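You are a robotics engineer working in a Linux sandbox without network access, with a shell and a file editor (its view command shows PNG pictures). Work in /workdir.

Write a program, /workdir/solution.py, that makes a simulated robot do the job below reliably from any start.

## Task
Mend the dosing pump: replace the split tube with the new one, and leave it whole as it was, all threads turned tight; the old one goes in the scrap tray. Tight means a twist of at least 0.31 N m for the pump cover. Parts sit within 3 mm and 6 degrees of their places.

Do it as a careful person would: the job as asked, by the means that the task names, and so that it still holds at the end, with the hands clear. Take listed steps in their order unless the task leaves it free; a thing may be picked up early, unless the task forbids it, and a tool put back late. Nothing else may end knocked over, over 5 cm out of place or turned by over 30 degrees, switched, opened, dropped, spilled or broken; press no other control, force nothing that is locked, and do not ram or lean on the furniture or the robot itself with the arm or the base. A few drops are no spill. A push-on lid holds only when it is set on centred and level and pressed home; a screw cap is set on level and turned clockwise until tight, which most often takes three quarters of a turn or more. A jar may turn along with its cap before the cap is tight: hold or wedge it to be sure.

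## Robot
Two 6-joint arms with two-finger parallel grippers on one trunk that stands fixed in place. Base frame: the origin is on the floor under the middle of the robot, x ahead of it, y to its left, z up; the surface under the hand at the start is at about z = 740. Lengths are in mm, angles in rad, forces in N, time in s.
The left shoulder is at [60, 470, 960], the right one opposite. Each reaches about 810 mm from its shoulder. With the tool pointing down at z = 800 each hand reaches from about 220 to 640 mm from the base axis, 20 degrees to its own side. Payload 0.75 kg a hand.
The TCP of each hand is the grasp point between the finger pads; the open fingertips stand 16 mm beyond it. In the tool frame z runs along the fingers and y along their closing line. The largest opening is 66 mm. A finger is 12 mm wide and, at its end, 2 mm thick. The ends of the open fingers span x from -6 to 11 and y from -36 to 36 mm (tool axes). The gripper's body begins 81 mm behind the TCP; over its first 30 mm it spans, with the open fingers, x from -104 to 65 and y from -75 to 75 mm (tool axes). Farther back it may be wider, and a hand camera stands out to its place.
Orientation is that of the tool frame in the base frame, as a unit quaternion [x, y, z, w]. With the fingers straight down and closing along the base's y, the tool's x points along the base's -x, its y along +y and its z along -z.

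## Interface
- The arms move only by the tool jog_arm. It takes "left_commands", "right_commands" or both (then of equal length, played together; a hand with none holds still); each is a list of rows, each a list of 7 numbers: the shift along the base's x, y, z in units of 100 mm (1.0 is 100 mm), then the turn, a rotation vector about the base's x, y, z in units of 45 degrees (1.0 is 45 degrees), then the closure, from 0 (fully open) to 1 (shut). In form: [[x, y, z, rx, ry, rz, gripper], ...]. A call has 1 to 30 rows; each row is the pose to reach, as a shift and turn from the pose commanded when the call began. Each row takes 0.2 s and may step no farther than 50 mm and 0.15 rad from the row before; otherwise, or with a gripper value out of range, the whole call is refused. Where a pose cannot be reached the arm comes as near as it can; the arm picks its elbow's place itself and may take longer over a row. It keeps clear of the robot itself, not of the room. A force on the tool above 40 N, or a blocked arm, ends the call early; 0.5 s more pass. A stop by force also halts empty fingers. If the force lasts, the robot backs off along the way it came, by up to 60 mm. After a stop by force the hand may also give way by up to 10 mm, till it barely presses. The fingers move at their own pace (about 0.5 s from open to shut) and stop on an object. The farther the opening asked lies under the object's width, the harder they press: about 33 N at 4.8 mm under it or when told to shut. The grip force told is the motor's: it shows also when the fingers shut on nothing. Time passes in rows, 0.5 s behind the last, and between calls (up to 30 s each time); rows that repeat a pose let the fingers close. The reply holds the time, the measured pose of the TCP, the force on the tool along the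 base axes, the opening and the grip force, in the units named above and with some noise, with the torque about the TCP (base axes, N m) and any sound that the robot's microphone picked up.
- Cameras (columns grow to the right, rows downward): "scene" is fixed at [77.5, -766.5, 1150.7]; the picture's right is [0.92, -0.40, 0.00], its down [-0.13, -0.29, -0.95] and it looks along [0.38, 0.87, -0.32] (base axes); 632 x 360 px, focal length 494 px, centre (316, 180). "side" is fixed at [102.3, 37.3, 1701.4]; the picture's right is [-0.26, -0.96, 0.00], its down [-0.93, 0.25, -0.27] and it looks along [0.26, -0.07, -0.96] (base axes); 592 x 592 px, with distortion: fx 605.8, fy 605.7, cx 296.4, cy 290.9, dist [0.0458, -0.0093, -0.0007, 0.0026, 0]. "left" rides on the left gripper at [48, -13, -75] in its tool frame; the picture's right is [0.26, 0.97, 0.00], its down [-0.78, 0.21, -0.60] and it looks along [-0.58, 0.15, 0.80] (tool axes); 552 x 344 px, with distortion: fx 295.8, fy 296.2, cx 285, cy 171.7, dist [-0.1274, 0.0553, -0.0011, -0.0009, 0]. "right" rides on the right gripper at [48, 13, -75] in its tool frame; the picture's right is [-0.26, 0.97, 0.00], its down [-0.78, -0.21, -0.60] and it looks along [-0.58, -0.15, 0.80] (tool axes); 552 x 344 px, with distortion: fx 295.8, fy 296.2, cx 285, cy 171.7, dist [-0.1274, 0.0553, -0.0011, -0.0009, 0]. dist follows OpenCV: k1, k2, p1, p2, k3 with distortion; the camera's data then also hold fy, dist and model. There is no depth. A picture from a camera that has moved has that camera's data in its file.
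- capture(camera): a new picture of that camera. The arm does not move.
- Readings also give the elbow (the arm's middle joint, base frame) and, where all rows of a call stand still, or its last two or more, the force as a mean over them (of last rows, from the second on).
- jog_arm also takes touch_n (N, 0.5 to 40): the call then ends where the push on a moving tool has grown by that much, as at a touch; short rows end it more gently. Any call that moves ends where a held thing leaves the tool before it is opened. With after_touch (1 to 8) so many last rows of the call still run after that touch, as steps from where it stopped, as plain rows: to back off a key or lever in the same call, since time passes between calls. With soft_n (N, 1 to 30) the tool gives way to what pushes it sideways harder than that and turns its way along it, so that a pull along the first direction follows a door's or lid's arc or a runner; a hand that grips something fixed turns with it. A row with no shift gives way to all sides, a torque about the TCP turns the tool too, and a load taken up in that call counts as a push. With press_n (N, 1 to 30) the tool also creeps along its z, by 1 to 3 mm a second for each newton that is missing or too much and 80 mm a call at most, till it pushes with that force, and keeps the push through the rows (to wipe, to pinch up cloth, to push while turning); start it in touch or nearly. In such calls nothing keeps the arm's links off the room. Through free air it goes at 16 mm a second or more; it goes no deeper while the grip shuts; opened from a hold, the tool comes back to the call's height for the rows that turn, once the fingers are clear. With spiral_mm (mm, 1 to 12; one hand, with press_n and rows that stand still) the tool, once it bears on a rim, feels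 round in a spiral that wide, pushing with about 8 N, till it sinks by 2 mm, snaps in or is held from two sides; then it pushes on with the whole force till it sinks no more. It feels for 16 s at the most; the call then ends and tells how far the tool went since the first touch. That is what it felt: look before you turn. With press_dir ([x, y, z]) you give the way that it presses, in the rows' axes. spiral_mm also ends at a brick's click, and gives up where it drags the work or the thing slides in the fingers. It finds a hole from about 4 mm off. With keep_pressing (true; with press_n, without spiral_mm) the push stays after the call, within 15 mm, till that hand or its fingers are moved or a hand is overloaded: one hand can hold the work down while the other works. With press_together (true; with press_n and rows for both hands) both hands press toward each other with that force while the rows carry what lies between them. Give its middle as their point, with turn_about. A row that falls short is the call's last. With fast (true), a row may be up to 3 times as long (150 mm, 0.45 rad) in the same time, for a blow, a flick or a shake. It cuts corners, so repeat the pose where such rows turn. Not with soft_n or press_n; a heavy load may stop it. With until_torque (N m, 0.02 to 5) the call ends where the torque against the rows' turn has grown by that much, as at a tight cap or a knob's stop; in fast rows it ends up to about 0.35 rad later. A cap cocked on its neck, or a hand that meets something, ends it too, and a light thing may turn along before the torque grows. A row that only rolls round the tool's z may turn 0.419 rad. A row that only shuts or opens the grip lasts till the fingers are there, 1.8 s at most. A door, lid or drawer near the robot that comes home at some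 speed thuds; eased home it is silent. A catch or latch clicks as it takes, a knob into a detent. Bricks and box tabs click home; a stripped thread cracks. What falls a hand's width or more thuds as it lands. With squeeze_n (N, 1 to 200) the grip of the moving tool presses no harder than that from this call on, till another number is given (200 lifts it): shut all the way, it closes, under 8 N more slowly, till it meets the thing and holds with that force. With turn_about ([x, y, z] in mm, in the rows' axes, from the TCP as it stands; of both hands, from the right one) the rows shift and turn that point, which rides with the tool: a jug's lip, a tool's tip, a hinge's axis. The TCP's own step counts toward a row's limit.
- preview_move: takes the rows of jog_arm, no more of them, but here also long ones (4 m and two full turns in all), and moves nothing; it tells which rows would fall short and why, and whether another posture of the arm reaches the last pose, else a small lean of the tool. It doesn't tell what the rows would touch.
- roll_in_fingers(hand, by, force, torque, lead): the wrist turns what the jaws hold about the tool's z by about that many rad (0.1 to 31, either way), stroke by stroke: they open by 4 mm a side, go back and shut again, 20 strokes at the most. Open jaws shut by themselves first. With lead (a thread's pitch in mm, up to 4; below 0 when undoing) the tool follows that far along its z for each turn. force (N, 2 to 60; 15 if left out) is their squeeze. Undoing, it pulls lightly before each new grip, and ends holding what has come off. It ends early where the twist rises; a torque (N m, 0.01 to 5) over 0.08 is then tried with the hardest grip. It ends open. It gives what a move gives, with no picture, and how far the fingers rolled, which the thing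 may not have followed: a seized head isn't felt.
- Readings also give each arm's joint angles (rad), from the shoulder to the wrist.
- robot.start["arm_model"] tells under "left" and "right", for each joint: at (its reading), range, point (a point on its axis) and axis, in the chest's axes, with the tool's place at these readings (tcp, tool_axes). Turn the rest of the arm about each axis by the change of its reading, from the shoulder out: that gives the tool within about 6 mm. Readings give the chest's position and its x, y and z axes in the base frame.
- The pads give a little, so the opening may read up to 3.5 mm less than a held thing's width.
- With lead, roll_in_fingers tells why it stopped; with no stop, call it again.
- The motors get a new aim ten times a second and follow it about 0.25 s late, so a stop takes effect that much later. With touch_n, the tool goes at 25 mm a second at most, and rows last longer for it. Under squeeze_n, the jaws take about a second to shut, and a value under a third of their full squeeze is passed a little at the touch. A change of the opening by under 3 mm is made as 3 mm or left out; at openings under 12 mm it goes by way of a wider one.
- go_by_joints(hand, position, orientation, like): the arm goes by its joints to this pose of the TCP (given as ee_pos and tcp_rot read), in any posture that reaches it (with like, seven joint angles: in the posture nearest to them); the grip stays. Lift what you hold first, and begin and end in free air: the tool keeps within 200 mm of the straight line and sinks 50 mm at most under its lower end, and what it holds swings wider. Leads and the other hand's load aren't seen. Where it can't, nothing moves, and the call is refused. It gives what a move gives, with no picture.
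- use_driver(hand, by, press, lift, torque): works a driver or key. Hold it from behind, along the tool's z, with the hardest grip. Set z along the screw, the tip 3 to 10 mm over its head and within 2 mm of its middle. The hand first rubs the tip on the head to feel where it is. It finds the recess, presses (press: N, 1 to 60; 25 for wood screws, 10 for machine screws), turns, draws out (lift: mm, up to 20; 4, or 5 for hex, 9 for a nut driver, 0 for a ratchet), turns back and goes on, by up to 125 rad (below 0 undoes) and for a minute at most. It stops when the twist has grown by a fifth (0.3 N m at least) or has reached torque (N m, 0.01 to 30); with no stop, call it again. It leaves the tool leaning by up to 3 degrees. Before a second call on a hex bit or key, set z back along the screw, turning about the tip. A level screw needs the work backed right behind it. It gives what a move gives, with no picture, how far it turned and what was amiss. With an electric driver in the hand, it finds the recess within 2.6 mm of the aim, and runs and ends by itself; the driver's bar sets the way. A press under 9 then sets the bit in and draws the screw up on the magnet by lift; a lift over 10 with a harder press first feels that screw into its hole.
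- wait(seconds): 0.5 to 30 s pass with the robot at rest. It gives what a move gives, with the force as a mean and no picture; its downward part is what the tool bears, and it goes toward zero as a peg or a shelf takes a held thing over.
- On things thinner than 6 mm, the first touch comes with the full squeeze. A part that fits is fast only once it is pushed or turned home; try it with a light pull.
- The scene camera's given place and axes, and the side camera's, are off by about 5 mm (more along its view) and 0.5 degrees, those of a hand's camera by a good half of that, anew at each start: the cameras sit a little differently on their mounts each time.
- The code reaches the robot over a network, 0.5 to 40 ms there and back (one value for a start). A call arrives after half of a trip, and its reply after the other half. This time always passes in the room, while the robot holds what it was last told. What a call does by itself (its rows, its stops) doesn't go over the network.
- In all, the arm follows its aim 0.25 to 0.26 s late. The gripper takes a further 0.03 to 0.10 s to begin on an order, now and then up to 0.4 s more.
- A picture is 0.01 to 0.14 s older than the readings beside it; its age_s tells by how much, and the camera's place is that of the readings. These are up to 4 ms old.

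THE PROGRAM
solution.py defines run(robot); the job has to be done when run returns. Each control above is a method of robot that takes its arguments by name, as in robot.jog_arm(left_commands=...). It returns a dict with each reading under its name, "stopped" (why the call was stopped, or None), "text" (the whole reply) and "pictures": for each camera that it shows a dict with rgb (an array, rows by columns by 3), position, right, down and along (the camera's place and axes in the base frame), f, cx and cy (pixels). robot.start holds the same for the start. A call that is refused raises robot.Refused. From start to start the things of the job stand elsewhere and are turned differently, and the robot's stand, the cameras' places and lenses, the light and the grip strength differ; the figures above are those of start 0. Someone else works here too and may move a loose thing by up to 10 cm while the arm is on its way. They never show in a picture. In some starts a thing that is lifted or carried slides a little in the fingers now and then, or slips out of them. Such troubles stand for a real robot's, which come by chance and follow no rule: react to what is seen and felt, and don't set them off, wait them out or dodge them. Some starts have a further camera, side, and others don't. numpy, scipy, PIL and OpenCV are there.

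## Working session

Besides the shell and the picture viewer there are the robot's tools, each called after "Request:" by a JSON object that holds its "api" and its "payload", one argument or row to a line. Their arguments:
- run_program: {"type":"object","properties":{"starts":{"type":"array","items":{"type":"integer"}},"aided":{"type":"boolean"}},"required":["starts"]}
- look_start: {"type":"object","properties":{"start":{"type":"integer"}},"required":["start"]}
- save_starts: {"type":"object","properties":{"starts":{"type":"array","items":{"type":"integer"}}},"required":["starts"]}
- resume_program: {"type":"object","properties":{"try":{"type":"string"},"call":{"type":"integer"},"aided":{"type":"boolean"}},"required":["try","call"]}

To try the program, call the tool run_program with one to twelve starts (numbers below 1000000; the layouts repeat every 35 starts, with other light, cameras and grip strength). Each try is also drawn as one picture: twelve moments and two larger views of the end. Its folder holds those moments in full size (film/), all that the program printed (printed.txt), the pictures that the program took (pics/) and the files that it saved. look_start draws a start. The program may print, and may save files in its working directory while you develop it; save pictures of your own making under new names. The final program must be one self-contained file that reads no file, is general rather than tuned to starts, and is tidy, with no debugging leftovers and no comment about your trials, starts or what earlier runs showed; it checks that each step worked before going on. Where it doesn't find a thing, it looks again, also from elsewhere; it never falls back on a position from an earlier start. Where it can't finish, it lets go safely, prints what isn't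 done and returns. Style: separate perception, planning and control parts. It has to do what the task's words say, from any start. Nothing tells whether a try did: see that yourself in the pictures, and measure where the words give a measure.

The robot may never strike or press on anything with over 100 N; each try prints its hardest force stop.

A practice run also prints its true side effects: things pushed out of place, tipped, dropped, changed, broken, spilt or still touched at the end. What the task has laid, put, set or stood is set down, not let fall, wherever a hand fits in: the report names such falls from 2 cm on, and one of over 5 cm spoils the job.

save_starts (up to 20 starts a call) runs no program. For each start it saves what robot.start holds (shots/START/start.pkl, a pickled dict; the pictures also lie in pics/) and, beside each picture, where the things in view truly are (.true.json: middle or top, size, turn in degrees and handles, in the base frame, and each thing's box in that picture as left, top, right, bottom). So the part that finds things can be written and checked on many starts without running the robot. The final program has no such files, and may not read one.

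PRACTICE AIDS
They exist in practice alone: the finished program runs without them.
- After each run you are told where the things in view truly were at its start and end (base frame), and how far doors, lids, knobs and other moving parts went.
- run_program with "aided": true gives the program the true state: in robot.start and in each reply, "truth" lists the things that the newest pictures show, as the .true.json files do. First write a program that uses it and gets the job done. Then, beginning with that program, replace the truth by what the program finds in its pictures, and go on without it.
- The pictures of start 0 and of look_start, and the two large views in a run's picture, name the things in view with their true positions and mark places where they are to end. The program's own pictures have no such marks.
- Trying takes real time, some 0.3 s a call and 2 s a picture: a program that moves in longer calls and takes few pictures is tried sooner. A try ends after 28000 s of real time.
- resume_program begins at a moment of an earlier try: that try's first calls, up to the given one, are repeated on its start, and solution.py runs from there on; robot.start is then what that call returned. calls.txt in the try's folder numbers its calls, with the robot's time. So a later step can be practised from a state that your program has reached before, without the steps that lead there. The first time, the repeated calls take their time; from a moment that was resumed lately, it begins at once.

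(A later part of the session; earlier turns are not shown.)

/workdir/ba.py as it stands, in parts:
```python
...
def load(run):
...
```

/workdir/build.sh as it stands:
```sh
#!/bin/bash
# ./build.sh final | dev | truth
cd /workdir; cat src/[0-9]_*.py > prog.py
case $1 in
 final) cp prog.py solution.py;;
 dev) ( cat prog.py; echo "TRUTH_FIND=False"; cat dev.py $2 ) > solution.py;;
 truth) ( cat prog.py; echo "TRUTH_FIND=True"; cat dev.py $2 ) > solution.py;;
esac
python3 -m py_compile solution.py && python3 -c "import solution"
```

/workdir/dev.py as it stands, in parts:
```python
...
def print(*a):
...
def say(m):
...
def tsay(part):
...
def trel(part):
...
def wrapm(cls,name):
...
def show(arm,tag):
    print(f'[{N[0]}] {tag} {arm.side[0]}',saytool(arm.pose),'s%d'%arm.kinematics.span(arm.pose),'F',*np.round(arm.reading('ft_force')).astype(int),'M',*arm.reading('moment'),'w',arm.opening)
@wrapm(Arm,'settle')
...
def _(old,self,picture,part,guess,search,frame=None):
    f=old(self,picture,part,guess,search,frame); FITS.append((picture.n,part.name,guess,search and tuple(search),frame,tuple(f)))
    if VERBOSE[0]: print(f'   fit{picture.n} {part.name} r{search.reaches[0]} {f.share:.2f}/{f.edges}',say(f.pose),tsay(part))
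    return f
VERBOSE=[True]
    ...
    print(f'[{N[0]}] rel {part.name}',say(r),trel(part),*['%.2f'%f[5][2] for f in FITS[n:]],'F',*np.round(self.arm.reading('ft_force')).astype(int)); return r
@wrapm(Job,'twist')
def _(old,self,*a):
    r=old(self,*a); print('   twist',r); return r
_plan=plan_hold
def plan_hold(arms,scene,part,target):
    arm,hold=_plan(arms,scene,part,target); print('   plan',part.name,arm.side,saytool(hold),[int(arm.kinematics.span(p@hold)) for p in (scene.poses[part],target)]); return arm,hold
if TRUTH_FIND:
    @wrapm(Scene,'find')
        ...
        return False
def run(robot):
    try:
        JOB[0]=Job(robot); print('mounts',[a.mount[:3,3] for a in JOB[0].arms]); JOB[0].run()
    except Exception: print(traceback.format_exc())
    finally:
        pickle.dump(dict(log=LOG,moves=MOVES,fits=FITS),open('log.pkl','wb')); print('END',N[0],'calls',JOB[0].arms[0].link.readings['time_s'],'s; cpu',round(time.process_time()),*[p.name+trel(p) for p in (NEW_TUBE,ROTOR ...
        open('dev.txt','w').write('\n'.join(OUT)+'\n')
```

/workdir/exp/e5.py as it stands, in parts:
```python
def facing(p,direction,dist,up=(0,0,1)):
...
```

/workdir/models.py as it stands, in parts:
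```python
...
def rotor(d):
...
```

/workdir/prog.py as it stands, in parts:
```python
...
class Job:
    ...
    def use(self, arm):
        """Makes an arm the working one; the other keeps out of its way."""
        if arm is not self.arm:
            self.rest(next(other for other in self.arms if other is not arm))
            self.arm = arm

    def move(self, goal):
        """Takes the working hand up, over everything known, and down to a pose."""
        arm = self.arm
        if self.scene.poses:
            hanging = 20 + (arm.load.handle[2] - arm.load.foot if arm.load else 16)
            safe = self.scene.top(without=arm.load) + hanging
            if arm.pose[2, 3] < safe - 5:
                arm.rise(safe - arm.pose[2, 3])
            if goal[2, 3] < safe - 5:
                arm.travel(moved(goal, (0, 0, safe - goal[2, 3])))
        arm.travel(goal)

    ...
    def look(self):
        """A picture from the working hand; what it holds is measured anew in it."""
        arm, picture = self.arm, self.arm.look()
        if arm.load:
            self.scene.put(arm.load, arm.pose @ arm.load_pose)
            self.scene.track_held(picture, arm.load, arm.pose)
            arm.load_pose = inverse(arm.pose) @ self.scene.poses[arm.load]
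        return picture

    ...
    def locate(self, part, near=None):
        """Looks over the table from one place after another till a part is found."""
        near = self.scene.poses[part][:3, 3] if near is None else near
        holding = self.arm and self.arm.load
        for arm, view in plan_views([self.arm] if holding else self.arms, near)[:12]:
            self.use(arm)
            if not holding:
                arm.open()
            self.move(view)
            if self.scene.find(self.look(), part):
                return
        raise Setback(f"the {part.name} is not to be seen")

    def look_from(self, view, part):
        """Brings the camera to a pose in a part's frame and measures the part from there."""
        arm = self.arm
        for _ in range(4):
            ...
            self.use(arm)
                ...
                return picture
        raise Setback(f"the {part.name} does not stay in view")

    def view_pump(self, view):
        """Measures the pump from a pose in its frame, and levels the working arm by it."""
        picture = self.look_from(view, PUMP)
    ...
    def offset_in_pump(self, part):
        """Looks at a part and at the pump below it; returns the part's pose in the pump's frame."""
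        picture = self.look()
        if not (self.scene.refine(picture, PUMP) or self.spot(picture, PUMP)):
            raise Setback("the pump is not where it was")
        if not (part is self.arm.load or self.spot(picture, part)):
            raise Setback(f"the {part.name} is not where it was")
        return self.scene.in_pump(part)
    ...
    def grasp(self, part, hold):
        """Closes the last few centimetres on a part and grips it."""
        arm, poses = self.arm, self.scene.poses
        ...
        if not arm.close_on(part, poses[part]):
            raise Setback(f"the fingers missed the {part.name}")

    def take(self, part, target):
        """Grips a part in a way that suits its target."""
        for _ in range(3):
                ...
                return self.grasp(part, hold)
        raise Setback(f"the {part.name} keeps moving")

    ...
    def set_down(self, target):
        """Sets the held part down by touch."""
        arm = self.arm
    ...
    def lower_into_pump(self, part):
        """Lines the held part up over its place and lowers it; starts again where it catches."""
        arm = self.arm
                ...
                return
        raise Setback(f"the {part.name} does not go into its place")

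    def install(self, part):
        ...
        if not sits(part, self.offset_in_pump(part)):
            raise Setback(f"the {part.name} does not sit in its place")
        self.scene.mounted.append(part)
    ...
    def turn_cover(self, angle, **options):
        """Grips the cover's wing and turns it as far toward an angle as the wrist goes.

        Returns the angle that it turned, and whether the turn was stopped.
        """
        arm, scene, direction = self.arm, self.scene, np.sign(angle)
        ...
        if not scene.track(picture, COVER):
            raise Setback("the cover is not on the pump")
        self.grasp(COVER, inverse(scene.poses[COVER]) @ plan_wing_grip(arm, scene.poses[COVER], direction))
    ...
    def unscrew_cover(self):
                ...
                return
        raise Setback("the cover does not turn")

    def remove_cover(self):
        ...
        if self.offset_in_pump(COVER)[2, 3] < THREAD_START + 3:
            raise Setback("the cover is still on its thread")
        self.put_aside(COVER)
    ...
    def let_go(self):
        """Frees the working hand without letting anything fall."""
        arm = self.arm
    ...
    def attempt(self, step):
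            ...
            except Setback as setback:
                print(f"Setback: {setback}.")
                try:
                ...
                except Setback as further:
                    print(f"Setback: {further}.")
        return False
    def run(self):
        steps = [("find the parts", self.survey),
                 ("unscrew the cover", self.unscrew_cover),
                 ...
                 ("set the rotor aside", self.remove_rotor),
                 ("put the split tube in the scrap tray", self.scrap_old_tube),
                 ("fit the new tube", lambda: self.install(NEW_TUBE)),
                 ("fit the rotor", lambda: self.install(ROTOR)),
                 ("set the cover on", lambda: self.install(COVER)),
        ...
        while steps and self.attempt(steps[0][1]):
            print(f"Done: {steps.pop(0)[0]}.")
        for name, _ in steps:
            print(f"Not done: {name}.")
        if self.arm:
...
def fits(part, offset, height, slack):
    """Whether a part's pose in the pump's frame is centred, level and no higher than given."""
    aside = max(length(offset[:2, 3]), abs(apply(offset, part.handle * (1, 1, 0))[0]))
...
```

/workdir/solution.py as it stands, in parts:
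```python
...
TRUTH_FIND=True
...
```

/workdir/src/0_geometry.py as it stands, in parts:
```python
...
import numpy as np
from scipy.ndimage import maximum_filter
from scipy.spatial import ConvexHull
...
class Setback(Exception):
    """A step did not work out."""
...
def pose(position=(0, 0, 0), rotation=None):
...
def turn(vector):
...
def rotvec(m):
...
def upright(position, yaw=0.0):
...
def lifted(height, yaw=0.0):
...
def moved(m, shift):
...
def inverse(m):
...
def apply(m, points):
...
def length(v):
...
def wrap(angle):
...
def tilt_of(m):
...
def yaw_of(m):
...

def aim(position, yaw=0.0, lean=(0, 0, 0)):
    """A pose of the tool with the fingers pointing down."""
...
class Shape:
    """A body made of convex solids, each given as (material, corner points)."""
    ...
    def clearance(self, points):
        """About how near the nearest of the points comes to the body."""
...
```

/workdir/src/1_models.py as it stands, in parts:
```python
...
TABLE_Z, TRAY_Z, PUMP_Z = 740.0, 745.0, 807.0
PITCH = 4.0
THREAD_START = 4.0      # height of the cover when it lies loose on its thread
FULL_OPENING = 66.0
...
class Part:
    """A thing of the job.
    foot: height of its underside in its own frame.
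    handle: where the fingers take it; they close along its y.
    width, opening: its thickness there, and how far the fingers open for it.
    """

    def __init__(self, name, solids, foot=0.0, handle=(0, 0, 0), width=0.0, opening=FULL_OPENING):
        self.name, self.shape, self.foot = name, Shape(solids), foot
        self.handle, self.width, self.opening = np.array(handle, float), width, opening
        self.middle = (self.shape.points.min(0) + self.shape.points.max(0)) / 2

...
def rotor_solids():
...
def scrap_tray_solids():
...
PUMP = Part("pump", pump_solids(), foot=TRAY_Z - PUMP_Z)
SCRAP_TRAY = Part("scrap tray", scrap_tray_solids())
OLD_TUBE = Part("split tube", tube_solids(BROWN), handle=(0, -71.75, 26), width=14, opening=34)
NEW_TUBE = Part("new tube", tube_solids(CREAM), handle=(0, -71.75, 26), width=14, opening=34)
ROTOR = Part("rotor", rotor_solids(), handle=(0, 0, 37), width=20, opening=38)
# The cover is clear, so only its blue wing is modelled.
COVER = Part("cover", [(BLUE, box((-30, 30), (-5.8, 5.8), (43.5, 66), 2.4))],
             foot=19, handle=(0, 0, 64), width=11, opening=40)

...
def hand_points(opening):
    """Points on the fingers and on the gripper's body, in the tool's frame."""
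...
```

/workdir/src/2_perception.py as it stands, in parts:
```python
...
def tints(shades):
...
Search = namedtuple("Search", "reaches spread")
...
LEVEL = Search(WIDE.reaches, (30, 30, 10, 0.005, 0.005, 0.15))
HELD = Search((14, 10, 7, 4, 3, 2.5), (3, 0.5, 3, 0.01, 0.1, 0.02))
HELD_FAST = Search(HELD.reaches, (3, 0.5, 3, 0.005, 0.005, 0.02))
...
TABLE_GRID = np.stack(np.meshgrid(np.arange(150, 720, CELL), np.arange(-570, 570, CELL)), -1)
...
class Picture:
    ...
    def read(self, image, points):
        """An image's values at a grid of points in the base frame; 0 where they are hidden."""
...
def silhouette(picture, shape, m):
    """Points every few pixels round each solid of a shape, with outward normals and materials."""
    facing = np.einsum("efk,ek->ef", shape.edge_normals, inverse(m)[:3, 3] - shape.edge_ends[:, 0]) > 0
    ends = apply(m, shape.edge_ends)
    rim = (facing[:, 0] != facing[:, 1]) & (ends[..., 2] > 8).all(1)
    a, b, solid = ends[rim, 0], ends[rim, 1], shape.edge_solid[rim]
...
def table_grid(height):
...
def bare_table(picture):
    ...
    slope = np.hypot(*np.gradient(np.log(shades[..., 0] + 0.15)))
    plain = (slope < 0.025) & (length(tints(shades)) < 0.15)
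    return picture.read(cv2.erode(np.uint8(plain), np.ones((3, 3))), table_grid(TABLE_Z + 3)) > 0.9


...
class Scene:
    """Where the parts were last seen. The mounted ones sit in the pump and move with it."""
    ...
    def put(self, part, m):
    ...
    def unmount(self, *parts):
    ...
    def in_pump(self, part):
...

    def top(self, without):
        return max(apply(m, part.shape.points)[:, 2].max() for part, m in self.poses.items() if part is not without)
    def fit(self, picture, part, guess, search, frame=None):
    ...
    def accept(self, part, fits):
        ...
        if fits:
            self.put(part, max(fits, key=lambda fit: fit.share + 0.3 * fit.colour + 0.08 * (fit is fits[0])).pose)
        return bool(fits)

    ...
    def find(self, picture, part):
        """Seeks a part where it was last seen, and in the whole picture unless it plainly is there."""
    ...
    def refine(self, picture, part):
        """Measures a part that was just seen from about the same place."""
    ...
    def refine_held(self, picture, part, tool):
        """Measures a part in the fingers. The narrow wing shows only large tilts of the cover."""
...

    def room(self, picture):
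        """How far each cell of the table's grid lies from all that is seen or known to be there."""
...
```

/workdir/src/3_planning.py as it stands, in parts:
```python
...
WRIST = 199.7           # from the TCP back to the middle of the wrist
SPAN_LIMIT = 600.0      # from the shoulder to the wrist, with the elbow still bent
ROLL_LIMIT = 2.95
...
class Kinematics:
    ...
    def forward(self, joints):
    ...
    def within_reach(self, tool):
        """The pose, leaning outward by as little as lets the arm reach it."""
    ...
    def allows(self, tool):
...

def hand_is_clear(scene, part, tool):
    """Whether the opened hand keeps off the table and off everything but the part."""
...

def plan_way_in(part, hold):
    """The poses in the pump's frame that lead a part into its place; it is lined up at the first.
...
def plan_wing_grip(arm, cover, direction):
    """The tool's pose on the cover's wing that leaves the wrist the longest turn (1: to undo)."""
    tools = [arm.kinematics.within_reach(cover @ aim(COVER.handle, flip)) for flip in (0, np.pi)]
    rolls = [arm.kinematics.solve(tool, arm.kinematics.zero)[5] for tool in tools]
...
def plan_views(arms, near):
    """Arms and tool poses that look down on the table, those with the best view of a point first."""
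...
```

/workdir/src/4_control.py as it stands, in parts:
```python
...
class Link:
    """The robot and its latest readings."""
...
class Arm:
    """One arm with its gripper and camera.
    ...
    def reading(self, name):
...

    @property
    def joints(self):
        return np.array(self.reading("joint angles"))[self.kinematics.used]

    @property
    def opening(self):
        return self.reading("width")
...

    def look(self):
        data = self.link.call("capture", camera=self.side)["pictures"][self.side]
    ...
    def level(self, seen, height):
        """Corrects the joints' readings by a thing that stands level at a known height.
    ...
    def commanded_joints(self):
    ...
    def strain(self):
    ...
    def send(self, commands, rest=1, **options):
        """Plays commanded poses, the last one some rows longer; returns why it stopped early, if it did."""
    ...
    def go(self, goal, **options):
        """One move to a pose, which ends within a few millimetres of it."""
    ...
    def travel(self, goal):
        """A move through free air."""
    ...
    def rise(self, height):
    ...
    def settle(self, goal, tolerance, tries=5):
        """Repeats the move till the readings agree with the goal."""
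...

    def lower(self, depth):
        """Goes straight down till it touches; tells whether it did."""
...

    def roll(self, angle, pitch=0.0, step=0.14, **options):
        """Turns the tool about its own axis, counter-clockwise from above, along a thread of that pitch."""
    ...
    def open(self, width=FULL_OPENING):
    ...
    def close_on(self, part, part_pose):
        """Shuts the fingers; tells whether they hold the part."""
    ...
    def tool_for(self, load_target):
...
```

View /workdir/v/a.png

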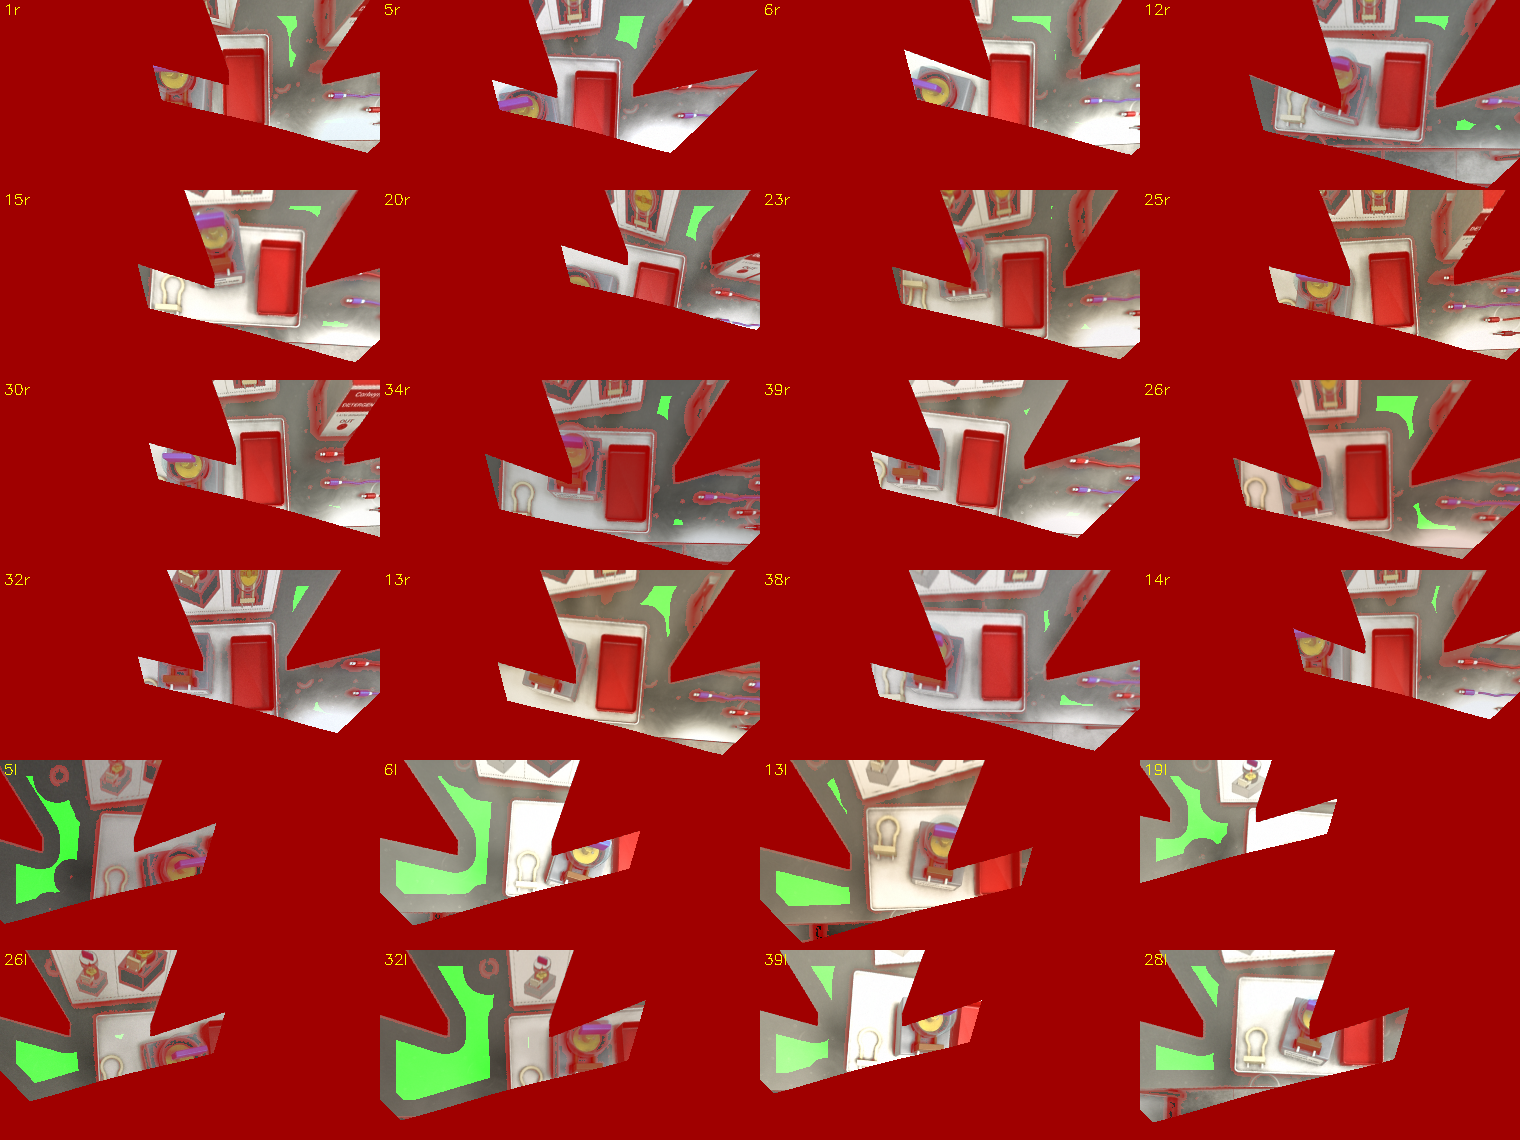

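```bash
cd /workdir; python3 - <<'E'
p='src/0_geometry.py'; s=open(p).read()
s=s.replace("from scipy.ndimage import maximum_filter","from scipy.ndimage import binary_propagation, maximum_filter")
s=s.replace('''def aim(position''','''def facing(m, like):
    """The pose m or its half turn, whichever points more like another pose."""
    return m if m[:3, 0] @ like[:3, 0] > 0 else m @ lifted(0, np.pi)


def aim(position''')
open(p,'w').write(s)

p='src/1_models.py'; s=open(p).read()
s=s.replace('''    handle: where the fingers take it; they close along its y.
    width, opening: its thickness there, and how far the fingers open for it.
    """

    def __init__(self, name, solids, foot=0.0, handle=(0, 0, 0), width=0.0, opening=FULL_OPENING):
        self.name, self.shape, self.foot = name, Shape(solids), foot
        self.handle, self.width, self.opening = np.array(handle, float), width, opening
''','''    twofold: whether it looks the same after a half turn.
    handle, grips: where the fingers take it, and the hand's yaws there (degrees; at 0 they close along y).
    width, opening: its thickness there, and how far the fingers open for it.
    """

    def __init__(self, name, solids, foot=0.0, twofold=False,
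                 handle=(0, 0, 0), grips=(0, 180), width=0.0, opening=FULL_OPENING):
        self.name, self.shape, self.foot, self.twofold = name, Shape(solids), foot, twofold
        self.handle, self.grips, self.width, self.opening = np.array(handle, float), np.radians(grips), width, opening
''')
s=s.replace('Part("scrap tray", scrap_tray_solids())','Part("scrap tray", scrap_tray_solids(), twofold=True)')
s=s.replace('''ROTOR = Part("rotor", rotor_solids(), handle=(0, 0, 37), width=20, opening=38)''','''# The rotor's knob has ten flats; the fingers take two of them.
ROTOR = Part("rotor", rotor_solids(), twofold=True,
             handle=(0, 0, 37), grips=(-18, 18, 162, 198), width=20, opening=38)''')
s=s.replace("foot=19, handle=(0, 0, 64)","foot=19, twofold=True, handle=(0, 0, 64)")
open(p,'w').write(s)

p='src/2_perception.py'; s=open(p).read()
s=s.replace('''    facing = np.einsum("efk''','''    front = np.einsum("efk''').replace("(facing[:, 0] != facing[:, 1])","(front[:, 0] != front[:, 1])")
s=s.replace('''    plain = (slope < 0.025) & (length(tints(shades)) < 0.15)
    return picture.read(cv2.erode(np.uint8(plain), np.ones((3, 3))), table_grid(TABLE_Z + 3)) > 0.9
''','''    coloured = length(tints(shades)) > 0.15
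    busy = binary_propagation(coloured | (slope > 0.07), mask=coloured | (slope > 0.028))
    return picture.read(cv2.erode(np.uint8(~busy), np.ones((3, 3))), table_grid(TABLE_Z + 3)) > 0.9
''')
s=s.replace('''            self.put(part, max(fits, key=lambda fit: fit.share + 0.3 * fit.colour + 0.08 * (fit is fits[0])).pose)
''','''            m = max(fits, key=lambda fit: fit.share + 0.3 * fit.colour + 0.08 * (fit is fits[0])).pose
            self.put(part, facing(m, self.poses.get(part, m)) if part.twofold else m)
''')
s=s.replace('''    def top(self, without):''','''    def is_on_pump(self, part):
        x, y, z = self.in_pump(part)[:3, 3]
        return np.hypot(x, y) < 10 and abs(z) < 25

    def top(self, without):''')
open(p,'w').write(s)

p='src/3_planning.py'; s=open(p).read()
a=s.index("def hand_is_clear("); b=s.index("def plan_way_in(")
s=s[:a]+'''def hand_clearance(scene, part, tool):
    """How near the opened hand comes to the table and to everything but the part."""
    points = apply(tool, hand_points(part.opening))
    return min([points[:, 2].min() - TABLE_Z] + [
        other.shape.clearance(apply(inverse(m), points))
        for other, m in scene.poses.items() if other is not part and other not in scene.mounted])


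def plan_hold(arms, scene, part, target):
    """The arm, and the tool's pose in the part's frame, that take a part from where it is to a target.

    The tool may lean about its closing line to gain reach, best with the camera on the upper side.
    """
    options = []
    for arm, yaw, lean in product(arms, part.grips, np.radians(np.arange(-25, 50, 5))):
        hold = aim(part.handle, yaw) @ pose(rotation=turn((0, lean, 0)))
        tools = [scene.poses[part] @ hold, target @ hold]
        span = max(arm.kinematics.span(moved(tool, (0, 0, 30))) for tool in tools)
        if span < SPAN_LIMIT + 25:
            crowding = max(2 - min(hand_clearance(scene, part, tool) for tool in tools), 0)
            cost = (lean / (0.4 if lean > 0 else 0.2)) ** 2 + (max(span - 550, 0) / 30) ** 2 + span / 1000
            options.append((cost + 2 * crowding, arm, hold, tools))
    for _, arm, hold, tools in sorted(options, key=lambda option: option[0]):
        if all(arm.kinematics.allows(arm.kinematics.within_reach(tool)) for tool in tools):
            return arm, hold
    raise Setback(f"no hand can move the {part.name}")


def plan_spots(arm, scene, room):
    """Poses on the table, in easy reach and with room about them, for the cover and the rotor."""
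    pump = scene.poses[PUMP]
    span = length(table_grid(TABLE_Z + 40 + WRIST) - arm.kinematics.shoulder)
    ahead = TABLE_GRID[..., 0] - scene.poses[SCRAP_TRAY][0, 3]
    allowed = (span > 290) & (span < 550) & (ahead > -110) & (ahead < 50)
    places, room, spots = TABLE_GRID[allowed], room[allowed], {}
    for part, radius in ((COVER, 48), (ROTOR, 32)):
        place = places[np.argmax(np.minimum(room - radius, 25) - 0.03 * length(places - pump[:2, 3]))]
        room = np.minimum(room, length(places - place) - radius)
        spots[part] = upright((*place, TABLE_Z - part.foot), yaw_of(pump))
    return spots


'''+s[b:]
s=s.replace("aim(COVER.handle, flip)) for flip in (0, np.pi)]","aim(COVER.handle, yaw)) for yaw in COVER.grips]")
open(p,'w').write(s)

p='src/4_control.py'; s=open(p).read()
a=s.index("    def lower(self, depth):"); b=s.index("    def roll(self")
s=s[:a]+'''    def relax(self):
        """Stops pressing on whatever the hand bears on."""
        self.send([self.kinematics.forward(self.commanded_joints() - self.strain() + self.slack)])

    def lower(self, height):
        """Goes straight down till it bears on something, which is expected with the TCP at a height.

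        The joints' friction can feel like a touch, so an early one counts only if the hand is held up.
        """
        for _ in range(6):
            before = self.pose[2, 3]
            self.go(moved(self.pose, (0, 0, -7)))
            if self.pose[2, 3] > before - 2.5:
                return self.relax()
            depths = np.arange(5, max(self.pose[2, 3] - height + 30, 10), 5)
            self.send([moved(self.command, (0, 0, -depth)) for depth in depths], touch_n=6)
            if self.pose[2, 3] < height + 7:
                return None
        return None

'''+s[b:]
s=s.replace('''    def look(self):''','''    @property
    def twist(self):
        """The torque against a clockwise roll, friction included."""
        return -self.pose[:3, 2] @ self.reading("moment")

    def look(self):''')
open(p,'w').write(s)
E
cat > src/5_job.py <<'E'


# =============================================================================
# The job
# =============================================================================

LOOKOUT = pose((25, 0, -65))    # from a grip back to where the camera sees the whole part
HOVER = pose((0, 0, -24))       # from a grip back to where the fingers are just clear
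UNDO_TURN = np.radians(395)
TWIST = 0.47                    # N m beyond the wrist's friction; tight is 0.31


class Job:
    def __init__(self, robot):
        link = Link(robot)
        self.arms = [Arm(link, side) for side in ("left", "right")]
        self.scene = Scene()
        self.arm = None
        self.spots = {}

    # ---- getting about

    def rest(self, arm):
        if arm.pose[2, 3] < 930:
            arm.rise(950 - arm.pose[2, 3])
        arm.travel(aim((300, np.sign(arm.kinematics.shoulder[1]) * 350, 1030)))

    def use(self, arm):
        """Makes an arm the working one; the other keeps out of its way."""
        if arm is not self.arm:
            self.rest(next(other for other in self.arms if other is not arm))
            self.arm = arm
        if not arm.load:
            arm.open()

    def nearest_arm(self):
        return min(self.arms, key=lambda arm: arm.kinematics.span(aim(self.scene.poses[PUMP][:3, 3])))

    def move(self, goal):
        """Takes the working hand up, over everything known, and down to a pose."""
        arm = self.arm
        if self.scene.poses:
            hanging = 20 + (arm.load.handle[2] - arm.load.foot if arm.load else 16)
            safe = self.scene.top(without=arm.load) + hanging
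            if arm.pose[2, 3] < safe - 5:
                arm.rise(safe - arm.pose[2, 3])
            if goal[2, 3] < safe - 5:
                arm.travel(moved(goal, (0, 0, safe - goal[2, 3])))
        arm.travel(goal)

    # ---- looking

    def look(self):
        """A picture from the working hand; what it holds is measured anew in it."""
        arm, picture = self.arm, self.arm.look()
        if arm.load:
            self.scene.put(arm.load, arm.pose @ arm.load_pose)
            self.scene.refine_held(picture, arm.load, arm.pose)
            arm.load_pose = inverse(arm.pose) @ self.scene.poses[arm.load]
        return picture

    def locate(self, part, near=None):
        """Looks over the table from one place after another till a part is found."""
        near = self.scene.poses[part][:3, 3] if near is None else near
        for arm, view in plan_views([self.arm] if self.arm and self.arm.load else self.arms, near)[:12]:
            self.use(arm)
            self.move(view)
            if self.scene.find(self.look(), part):
                return
        raise Setback(f"the {part.name} is not to be seen")

    def look_from(self, view, part):
        """Brings the camera to a pose in a part's frame and measures the part from there."""
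        arm = self.arm
        for _ in range(4):
            before = self.scene.poses[part]
            self.use(arm)
            self.move(before @ view)
            picture = self.look()
            if not self.scene.find(picture, part):
                self.locate(part)
            elif length(apply(before, part.middle) - apply(self.scene.poses[part], part.middle)) < 25:
                return picture
        raise Setback(f"the {part.name} does not stay in view")

    def view_pump(self, view):
        """Measures the pump from a pose in its frame, and levels the working arm by it."""
        picture = self.look_from(view, PUMP)
        correction = self.arm.level(self.scene.poses[PUMP], PUMP_Z)
        self.scene.put(PUMP, correction @ self.scene.poses[PUMP])
        picture.camera = correction @ picture.camera
        return picture

    def offset_in_pump(self, part):
        """Looks at a part and at the pump below it; returns the part's pose in the pump's frame."""
        picture = self.look()
        if not self.scene.refine(picture, PUMP):
            raise Setback("the pump is not where it was")
        if not (part is self.arm.load or self.scene.find(picture, part)):
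            raise Setback(f"the {part.name} is not where it was")
        return self.scene.in_pump(part)

    def view_cover(self, direction):
        """Measures the cover on the pump, from above the grip for a turn; returns its pose in the pump's frame."""
        self.use(self.nearest_arm())
        grip = plan_wing_grip(self.arm, self.scene.poses[COVER], direction)
        picture = self.view_pump(inverse(self.scene.poses[PUMP]) @ grip @ LOOKOUT)
        if not (self.scene.find(picture, COVER) and self.scene.is_on_pump(COVER)):
            raise Setback("the cover is not on the pump")
        return self.scene.in_pump(COVER)

    # ---- handling

    def grasp(self, part, hold):
        """Closes the last few centimetres on a part and grips it."""
        arm, poses = self.arm, self.scene.poses
        arm.open(part.opening)
        arm.settle(poses[part] @ hold @ HOVER, 2.0, tries=3)
        if not self.scene.refine(self.look(), part):
            raise Setback(f"the {part.name} is not where it was")
        arm.settle(poses[part] @ hold, 1.0, tries=4)
        if not arm.close_on(part, poses[part]):
            raise Setback(f"the fingers missed the {part.name}")

    def take(self, part, target):
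        """Grips a part in a way that suits its target."""
        scene = self.scene
        for _ in range(4):
            before = scene.poses[part]
            arm, hold = plan_hold(self.arms, scene, part, facing(target, before) if part is COVER else target)
            self.use(arm)
            if part in scene.mounted:
                picture = self.view_pump(scene.in_pump(part) @ hold @ LOOKOUT)
                scene.unmount(part)
                if not scene.find(picture, part):
                    continue
            else:
                self.look_from(hold @ LOOKOUT, part)
            change = inverse(before) @ scene.poses[part]
            if length(change[:3, 3]) < 25 and length(rotvec(change)) < 0.2:
                return self.grasp(part, hold)
        raise Setback(f"the {part.name} keeps moving")

    def release(self):
        arm = self.arm
        self.scene.put(arm.load, arm.pose @ arm.load_pose)
        arm.open(arm.load.opening)
        arm.rise(30)

    def set_down(self, target):
        """Sets the held part down by touch."""
        arm = self.arm
        arm.go(arm.tool_for(moved(target, (0, 0, 27))))
        arm.lower(arm.tool_for(target)[2, 3])
        self.release()

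    def put_aside(self, part):
        target = facing(self.spots[part], self.arm.pose @ self.arm.load_pose)
        self.move(self.arm.tool_for(moved(target, (0, 0, 50))))
        self.look()
        self.set_down(target)

    def shed_old_tube(self):
        """The rollers pinch the tube, so it rises with the rotor.

        Just clear of the shaft the rotor is tipped and twisted; the ring then holds the tube back, and it drops.
        """
        arm, scene = self.arm, self.scene
        scene.unmount(OLD_TUBE)
        sense = np.sign(arm.joints[5])
        arm.settle(arm.tool_for(scene.poses[PUMP] @ lifted(23)), 1.2, tries=3)
        for attempt in range(4):
            tipped = scene.poses[PUMP] @ pose((0, 0, 23), turn((0.13 + 0.03 * attempt, 0, 0)))
            hold = inverse(arm.load_pose)
            arm.settle(tipped @ hold, 1.5, tries=2)
            for angle in (0.55 * sense, -0.3 * sense, 0):
                arm.go(arm.kinematics.within_reach(tipped @ lifted(0, angle) @ hold))
            if not scene.hangs_on_rotor(self.look(), OLD_TUBE):
                return arm.go(moved(arm.pose, (0, 0, 20)))
        raise Setback("the split tube sticks to the rotor")

    def lower_into_pump(self, part):
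        """Lines the held part up over its place and lowers it; starts again where it catches."""
        arm = self.arm

        def tool_at(offset):
            return arm.tool_for(self.scene.poses[PUMP] @ offset)

        self.look_from(arm.tool_for(lifted(48)), PUMP)
        arm.settle(tool_at(lifted(33)), 1.5, tries=2)
        self.offset_in_pump(part)
        for _ in range(5):
            gate, *way = plan_way_in(part, inverse(arm.load_pose))
            for _ in range(3):
                arm.settle(tool_at(gate), 0.7, tries=4)
                if fits(part, inverse(gate) @ self.offset_in_pump(part), 3, slack=1):
                    break
            for offset in way:
                arm.go(tool_at(offset))
            if sits(part, self.offset_in_pump(part)):
                return arm.relax()
        raise Setback(f"the {part.name} does not go into its place")

    def install(self, part):
        scene = self.scene
        scene.unmount(part)
        if part is COVER:
            scene.put(part, facing(scene.poses[part], scene.poses[PUMP]))
        arm, hold = plan_hold(self.arms, scene, part, scene.poses[PUMP])
        self.use(arm)
        self.view_pump(hold @ LOOKOUT)
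        self.take(part, scene.poses[PUMP])
        self.lower_into_pump(part)
        hold = inverse(self.arm.load_pose)
        self.release()
        self.arm.open()
        self.arm.travel(scene.poses[part] @ hold @ LOOKOUT)
        if not sits(part, self.offset_in_pump(part)):
            raise Setback(f"the {part.name} does not sit in its place")
        scene.mounted.append(part)

    def turn_cover(self, angle, **options):
        """Grips the cover's wing and turns it as far toward an angle as the wrist goes.

        Returns the angle that it turned, and whether the turn was stopped.
        """
        arm, cover, direction = self.arm, self.scene.poses[COVER], np.sign(angle)
        self.grasp(COVER, inverse(cover) @ plan_wing_grip(arm, cover, direction))
        start = arm.joints[5]
        if direction < 0:
            arm.send([moved(arm.command, (0, 0, -3))])
        stopped = arm.roll(direction * min(abs(angle), ROLL_LIMIT + direction * start), PITCH, **options)
        return start - arm.joints[5], bool(stopped)

    def unscrew_cover(self):
        angle = yaw_of(self.view_cover(1))
        goal = angle + UNDO_TURN
        for _ in range(6):
            angle += self.turn_cover(goal - angle)[0]
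            self.release()
            angle += wrap(yaw_of(self.view_cover(1)) - angle)
            if angle > goal - 0.25:
                return
        raise Setback("the cover does not turn")

    def pull_tight(self, friction):
        """Builds up the twist in small steps; tells whether the cover stands it without turning on."""
        for _ in range(14):
            self.arm.roll(-0.025, rest=2)
            if self.arm.twist > friction + TWIST:
                return True
        return False

    # ---- the steps

    def survey(self):
        poses = self.scene.poses
        self.locate(PUMP, near=np.array([430, 0]))
        for arm in sorted(self.arms, key=lambda arm: arm is not self.arm):
            self.use(arm)
            x, y, _ = poses[PUMP][:3, 3]
            self.view_pump(inverse(poses[PUMP]) @ aim((x - 70, y + 0.2 * arm.kinematics.shoulder[1], 980)))
        for part, side in ((SCRAP_TRAY, -1), (NEW_TUBE, 1)):
            self.locate(part, near=apply(poses[PUMP], (-150 * side, -30, 0)))
        arm = self.nearest_arm()
        self.use(arm)
        self.move(aim((poses[SCRAP_TRAY][0, 3] - 165, poses[PUMP][1, 3] + 0.6 * arm.kinematics.shoulder[1], 1040)))
        self.spots = plan_spots(arm, self.scene, self.scene.room(self.look()))

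    def remove_cover(self):
        if self.scene.is_on_pump(COVER):
            self.unscrew_cover()
        self.take(COVER, self.spots[COVER])
        low = self.arm.pose
        self.arm.go(moved(low, (0, 0, 10)))
        self.look()
        if self.scene.poses[COVER][2, 3] < self.arm.pose[2, 3] - COVER.handle[2] - 9 or self.arm.pose[2, 3] < low[2, 3] + 3:
            raise Setback("the cover is still on its thread")
        self.put_aside(COVER)

    def remove_rotor(self):
        self.take(ROTOR, self.spots[ROTOR])
        if self.scene.is_on_pump(ROTOR):
            self.shed_old_tube()
        self.put_aside(ROTOR)

    def scrap_old_tube(self):
        poses = self.scene.poses

        def target():
            return facing(poses[SCRAP_TRAY], poses[OLD_TUBE]) @ pose((0, 29, 4))

        self.take(OLD_TUBE, target())
        self.arm.go(moved(self.arm.pose, (0, 0, 30)))
        self.look_from(inverse(poses[SCRAP_TRAY]) @ self.arm.tool_for(moved(target(), (0, 0, 110))), SCRAP_TRAY)
        self.arm.travel(self.arm.tool_for(moved(target(), (0, 0, 45))))
        self.set_down(target())

    def close_cover(self):
        if self.scene.is_on_pump(COVER):
            self.unscrew_cover()
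        self.install(COVER)
        turned = 0.0
        while turned > -3.5 * np.pi:
            self.view_cover(-1)
            self.arm.roll(-0.1, rest=2)
            friction = np.clip(self.arm.twist, 0.05, 0.3)
            angle, stopped = self.turn_cover(-2 * np.pi, step=0.08, until_torque=0.3)
            turned += angle
            tight = stopped and self.pull_tight(friction)
            self.arm.relax()
            self.release()
            if tight and turned > -2.5:
                raise Setback("the cover jams on its thread")
            if tight:
                return
        raise Setback("the cover does not take its thread")

    # ---- running

    def let_go(self):
        """Frees the working hand without letting anything fall."""
        arm = self.arm
        if arm and arm.load:
            arm.relax()
            arm.lower(TABLE_Z + arm.load.handle[2] - arm.load.foot)
            self.release()
        elif arm:
            arm.open(min(max(arm.opening, 34), FULL_OPENING))
            arm.rise(30)

    def attempt(self, step):
        for _ in range(4):
            try:
                step()
                return True
            except Setback as setback:
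                print(f"Setback: {setback}.")
                try:
                    self.let_go()
                except Setback as further:
                    print(f"Setback: {further}.")
        return False

    def run(self):
        steps = [("find the parts", self.survey),
                 ("take the cover off", self.remove_cover),
                 ("take the rotor out", self.remove_rotor),
                 ("put the split tube in the scrap tray", self.scrap_old_tube),
                 ("fit the new tube", lambda: self.install(NEW_TUBE)),
                 ("fit the rotor", lambda: self.install(ROTOR)),
                 ("screw the cover on tight", self.close_cover)]
        while steps and self.attempt(steps[0][1]):
            print(f"Done: {steps.pop(0)[0]}.")
        for name, _ in steps:
            print(f"Not done: {name}.")
        if self.arm:
            self.attempt(lambda: self.rest(self.arm))


def fits(part, offset, height, slack):
    """Whether a part's pose in the pump's frame is centred, level and no higher than given."""
    aside = max(length(offset[:2, 3]), abs(apply(offset, part.handle * (1, 1, 0))[0]))
    return aside < slack and offset[2, 3] < height and tilt_of(offset) < np.radians(1.5 * slack)


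def sits(part, offset):
    return fits(part, offset, (THREAD_START if part is COVER else 0) + 2.2, slack=2.4)


def run(robot):
    Job(robot).run()
E
python3 - <<'E'
p='/workdir/src/2_perception.py'; s=open(p).read()
s=s.replace('''    def room(self, picture):''','''    def hangs_on_rotor(self, picture, tube):
        """Whether the tube is seen under the raised rotor rather than down in the pump."""
        up = self.fit(picture, tube, facing(self.poses[ROTOR], self.poses[PUMP]), HUNG)
        down = self.fit(picture, tube, self.poses[PUMP] @ lifted(2), HUNG)
        return up.share * up.colour > down.share * down.colour

    def room(self, picture):''')
s=s.replace('''HELD = Search(''','''HUNG = Search((14, 10, 7, 4, 3), (1, 1, 1, 0.03, 0.05, 0.1))
HELD = Search(''',1)
open(p,'w').write(s)
p='/workdir/dev.py'; s=open(p).read()
a=s.index("@wrapm(Job,'twist')"); b=s.index("_plan=plan_hold")
s=s[:a]+'''@wrapm(Scene,'hangs_on_rotor')
def _(old,self,*a):
    r=old(self,*a); print('   hangs',r,'rotor',say(self.in_pump(ROTOR)),trel(ROTOR),'tube',trel(OLD_TUBE)); return r
@wrapm(Scene,'fits_anywhere')
def _(old,self,picture,part):
    v=VERBOSE[0]; VERBOSE[0]=False; r=old(self,picture,part); VERBOSE[0]=v
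    print(f'   anywhere{picture.n} {part.name}',*['%.2f/%d c%.2f %s'%(f.share,f.edges,f.colour,say(f.pose)) for f in sorted(r,key=lambda f:-f.share)[:2]],tsay(part)); return r
@wrapm(Scene,'accept')
def _(old,self,part,fits):
    r=old(self,part,fits)
    if VERBOSE[0] or not r: print(f'   fit{N[0]} {part.name}',*['%.2f/%d c%.2f'%f[1:] for f in fits[:3]],say(self.poses[part]) if r else 'NOT SEEN',tsay(part))
    return r
_spots=plan_spots
def plan_spots(arm,scene,room):
    r=_spots(arm,scene,room); print('   spots',*['%s room %.0f'%(say(m),room[np.unravel_index(length(TABLE_GRID-m[:2,3]).argmin(),room.shape)]) for m in r.values()]); return r
'''+s[b:]
s=s.replace("""    if VERBOSE[0]: print(f'   fit{picture.n} {part.name} r{search.reaches[0]} {f.share:.2f}/{f.edges}',say(f.pose),tsay(part))
""","""    if search is HUNG: print('      hung %.2f/%d c%.2f'%f[1:],say(inverse(self.poses[PUMP])@f.pose))
""")
a=s.index("if TRUTH_FIND:"); b=s.index("def run(robot):"); s=s[:a]+s[b:]
s=s.replace("*arm.reading('moment'),'w'","*arm.reading('moment'),'tw%.2f'%arm.twist,'w'")
open(p,'w').write(s)
E
./build.sh dev && echo built
```

```text
built
```

Request:
{"api": "run_program", "payload": {
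  "starts": [0,23,2],
  "aided": true
}}

```text
start 0: the program ran to its end; ended at 419 s after 292 calls; force stops 0; side effects: none; picture: runs/017_start0/film.png
truly, at the start (base frame, mm): dosing pump middle [355.0, -15.0, 789.0], turned -91.0 degrees; new tube middle [329.0, 113.0, 760.0], turned -88.0 degrees; pump rotor middle [370.0, -15.0, 825.0], turned -91.0 degrees; pump cover middle [370.0, -15.0, 849.0], turned -91.0 degrees; split tube middle [342.0, -14.0, 822.0], turned -91.0 degrees; scrap tray top [397.0, -193.0, 749.0], turned -88.0 degrees; service tray middle [402.0, -45.0, 748.0], turned -88.0 degrees; scrap tray middle [397.0, -193.0, 760.0], turned -88.0 degrees
truly, at the end (base frame, mm): dosing pump middle [355.0, -19.0, 789.0], turned -93.0 degrees; new tube middle [344.0, -18.0, 822.0], turned -92.0 degrees; pump rotor middle [370.0, -19.0, 825.0], turned -92.0 degrees; pump cover middle [370.0, -20.0, 850.0], turned -89.0 degrees; split tube middle [399.0, -196.0, 764.0], turned -89.0 degrees; scrap tray top [397.0, -194.0, 749.0], turned -88.0 degrees; blue coupling middle [361.0, -491.0, 748.0], turned 0.0 degrees; scrap tray middle [397.0, -194.0, 760.0], turned -88.0 degrees; red coupling middle [447.0, -481.0, 748.0], turned 0.0 degrees; detergent pack middle [565.0, -504.0, 822.0], turned -90.0 degrees; red coupling middle [318.0, -601.0, 748.0], turned 0.0 degrees; black plug middle [275.0, -633.0, 748.0], turned -180.0 degrees; rinse aid pack middle [565.0, -605.0, 822.0], turned -90.0 degrees; blue coupling middle [404.0, -651.0, 748.0], turned 0.0 degrees; service tray middle [401.0, -46.0, 748.0], turned -88.0 degrees
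END 292 calls 419.2 s; cpu 25 new tubeT(-1 2 0|t0 y1) rotorT(-1 -0 0|t0 y2) coverT(-1 -0 2|t0 y162)

start 23: the program ran to its end; ended at 593 s after 369 calls; force stops 0; side effects: none; picture: runs/017_start23/film.png
truly, at the start (base frame, mm): dosing pump middle [452.0, -26.0, 789.0], turned -87.0 degrees; new tube middle [388.0, 139.0, 760.0], turned 82.0 degrees; pump rotor middle [467.0, -25.0, 825.0], turned -87.0 degrees; pump cover middle [467.0, -25.0, 849.0], turned -87.0 degrees; split tube middle [440.0, -27.0, 822.0], turned -87.0 degrees; scrap tray top [390.0, -187.0, 749.0], turned -91.0 degrees; scrap tray middle [390.0, -187.0, 760.0], turned -91.0 degrees; service tray middle [403.0, -40.0, 748.0], turned -91.0 degrees; blue coupling middle [361.0, -391.0, 748.0], turned 0.0 degrees; detergent pack middle [564.0, -404.0, 822.0], turned -90.0 degrees
truly, at the end (base frame, mm): dosing pump middle [454.0, -25.0, 789.0], turned -86.0 degrees; new tube middle [444.0, -26.0, 822.0], turned -85.0 degrees; pump rotor middle [469.0, -24.0, 825.0], turned -82.0 degrees; pump cover middle [459.0, -10.0, 848.0], turned -144.0 degrees; split tube middle [387.0, -190.0, 764.0], turned -91.0 degrees; scrap tray top [391.0, -186.0, 749.0], turned -91.0 degrees; blue coupling middle [361.0, -391.0, 748.0], turned 0.0 degrees; red coupling middle [318.0, -501.0, 748.0], turned 0.0 degrees; red coupling middle [447.0, -381.0, 748.0], turned 0.0 degrees; black plug middle [275.0, -533.0, 748.0], turned 180.0 degrees; scrap tray middle [391.0, -186.0, 760.0], turned -91.0 degrees; detergent pack middle [564.0, -404.0, 822.0], turned -90.0 degrees; blue coupling middle [404.0, -551.0, 748.0], turned 0.0 degrees; rinse aid pack middle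 [564.0, -505.0, 822.0], turned -90.0 degrees; blue hose middle [362.0, -625.0, 744.0]; red hose middle [447.0, -615.0, 744.0]
Setback: no hand can move the cover.
Setback: the pump is not where it was.
Setback: the cover is not on the pump.
Setback: the pump is not where it was.
Setback: the cover is not on the pump.
Not done: screw the cover on tight.
END 369 calls 592.6 s; cpu 45 new tubeT(-0 3 0|t0 y1) rotorT(0 0 0|t0 y4) coverT(-15 -9 -2|t10 y-58)

start 2: the program ran to its end; ended at 653 s after 420 calls; force stops 0; side effects: none; picture: runs/017_start2/film.png
truly, at the start (base frame, mm): dosing pump middle [437.0, 28.0, 789.0], turned -74.0 degrees; new tube middle [453.0, 175.0, 760.0], turned -102.0 degrees; pump rotor middle [452.0, 32.0, 825.0], turned -74.0 degrees; pump cover middle [452.0, 32.0, 849.0], turned -74.0 degrees; split tube middle [425.0, 25.0, 822.0], turned -74.0 degrees; scrap tray top [428.0, -126.0, 749.0], turned -91.0 degrees; scrap tray middle [428.0, -126.0, 760.0], turned -91.0 degrees; service tray middle [441.0, 22.0, 748.0], turned -91.0 degrees
truly, at the end (base frame, mm): dosing pump middle [456.0, 29.0, 789.0], turned 83.0 degrees; new tube middle [453.0, 175.0, 760.0], turned -102.0 degrees; pump rotor middle [440.0, 31.0, 825.0], turned 82.0 degrees; pump cover middle [440.0, 31.0, 853.0], turned -53.0 degrees; split tube middle [467.0, 27.0, 822.0], turned 82.0 degrees; scrap tray top [430.0, -135.0, 749.0], turned -92.0 degrees; blue coupling middle [411.0, -441.0, 748.0], turned 0.0 degrees; red coupling middle [368.0, -551.0, 748.0], turned 0.0 degrees; red coupling middle [497.0, -431.0, 748.0], turned 0.0 degrees; black plug middle [325.0, -583.0, 748.0], turned 180.0 degrees; scrap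 tray middle [430.0, -135.0, 760.0], turned -92.0 degrees; detergent pack middle [614.0, -454.0, 822.0], turned -90.0 degrees; blue coupling middle [454.0, -601.0, 748.0], turned 0.0 degrees; rinse aid pack middle [614.0, -555.0, 822.0], turned -90.0 degrees; blue hose middle [412.0, -675.0, 744.0]
Setback: the cover does not turn.
Setback: the cover does not turn.
Setback: the cover does not turn.
Setback: the cover does not turn.
Not done: take the cover off.
Not done: take the rotor out.
Not done: put the split tube in the scrap tray.
Not done: fit the new tube.
Not done: fit the rotor.
Not done: screw the cover on tight.
END 420 calls 653.1 s; cpu 35 new tubeT(142 -22 -62|t0 y175) rotorT(0 1 0|t0 y-1) coverT(0 1 4|t0 y-136)
```

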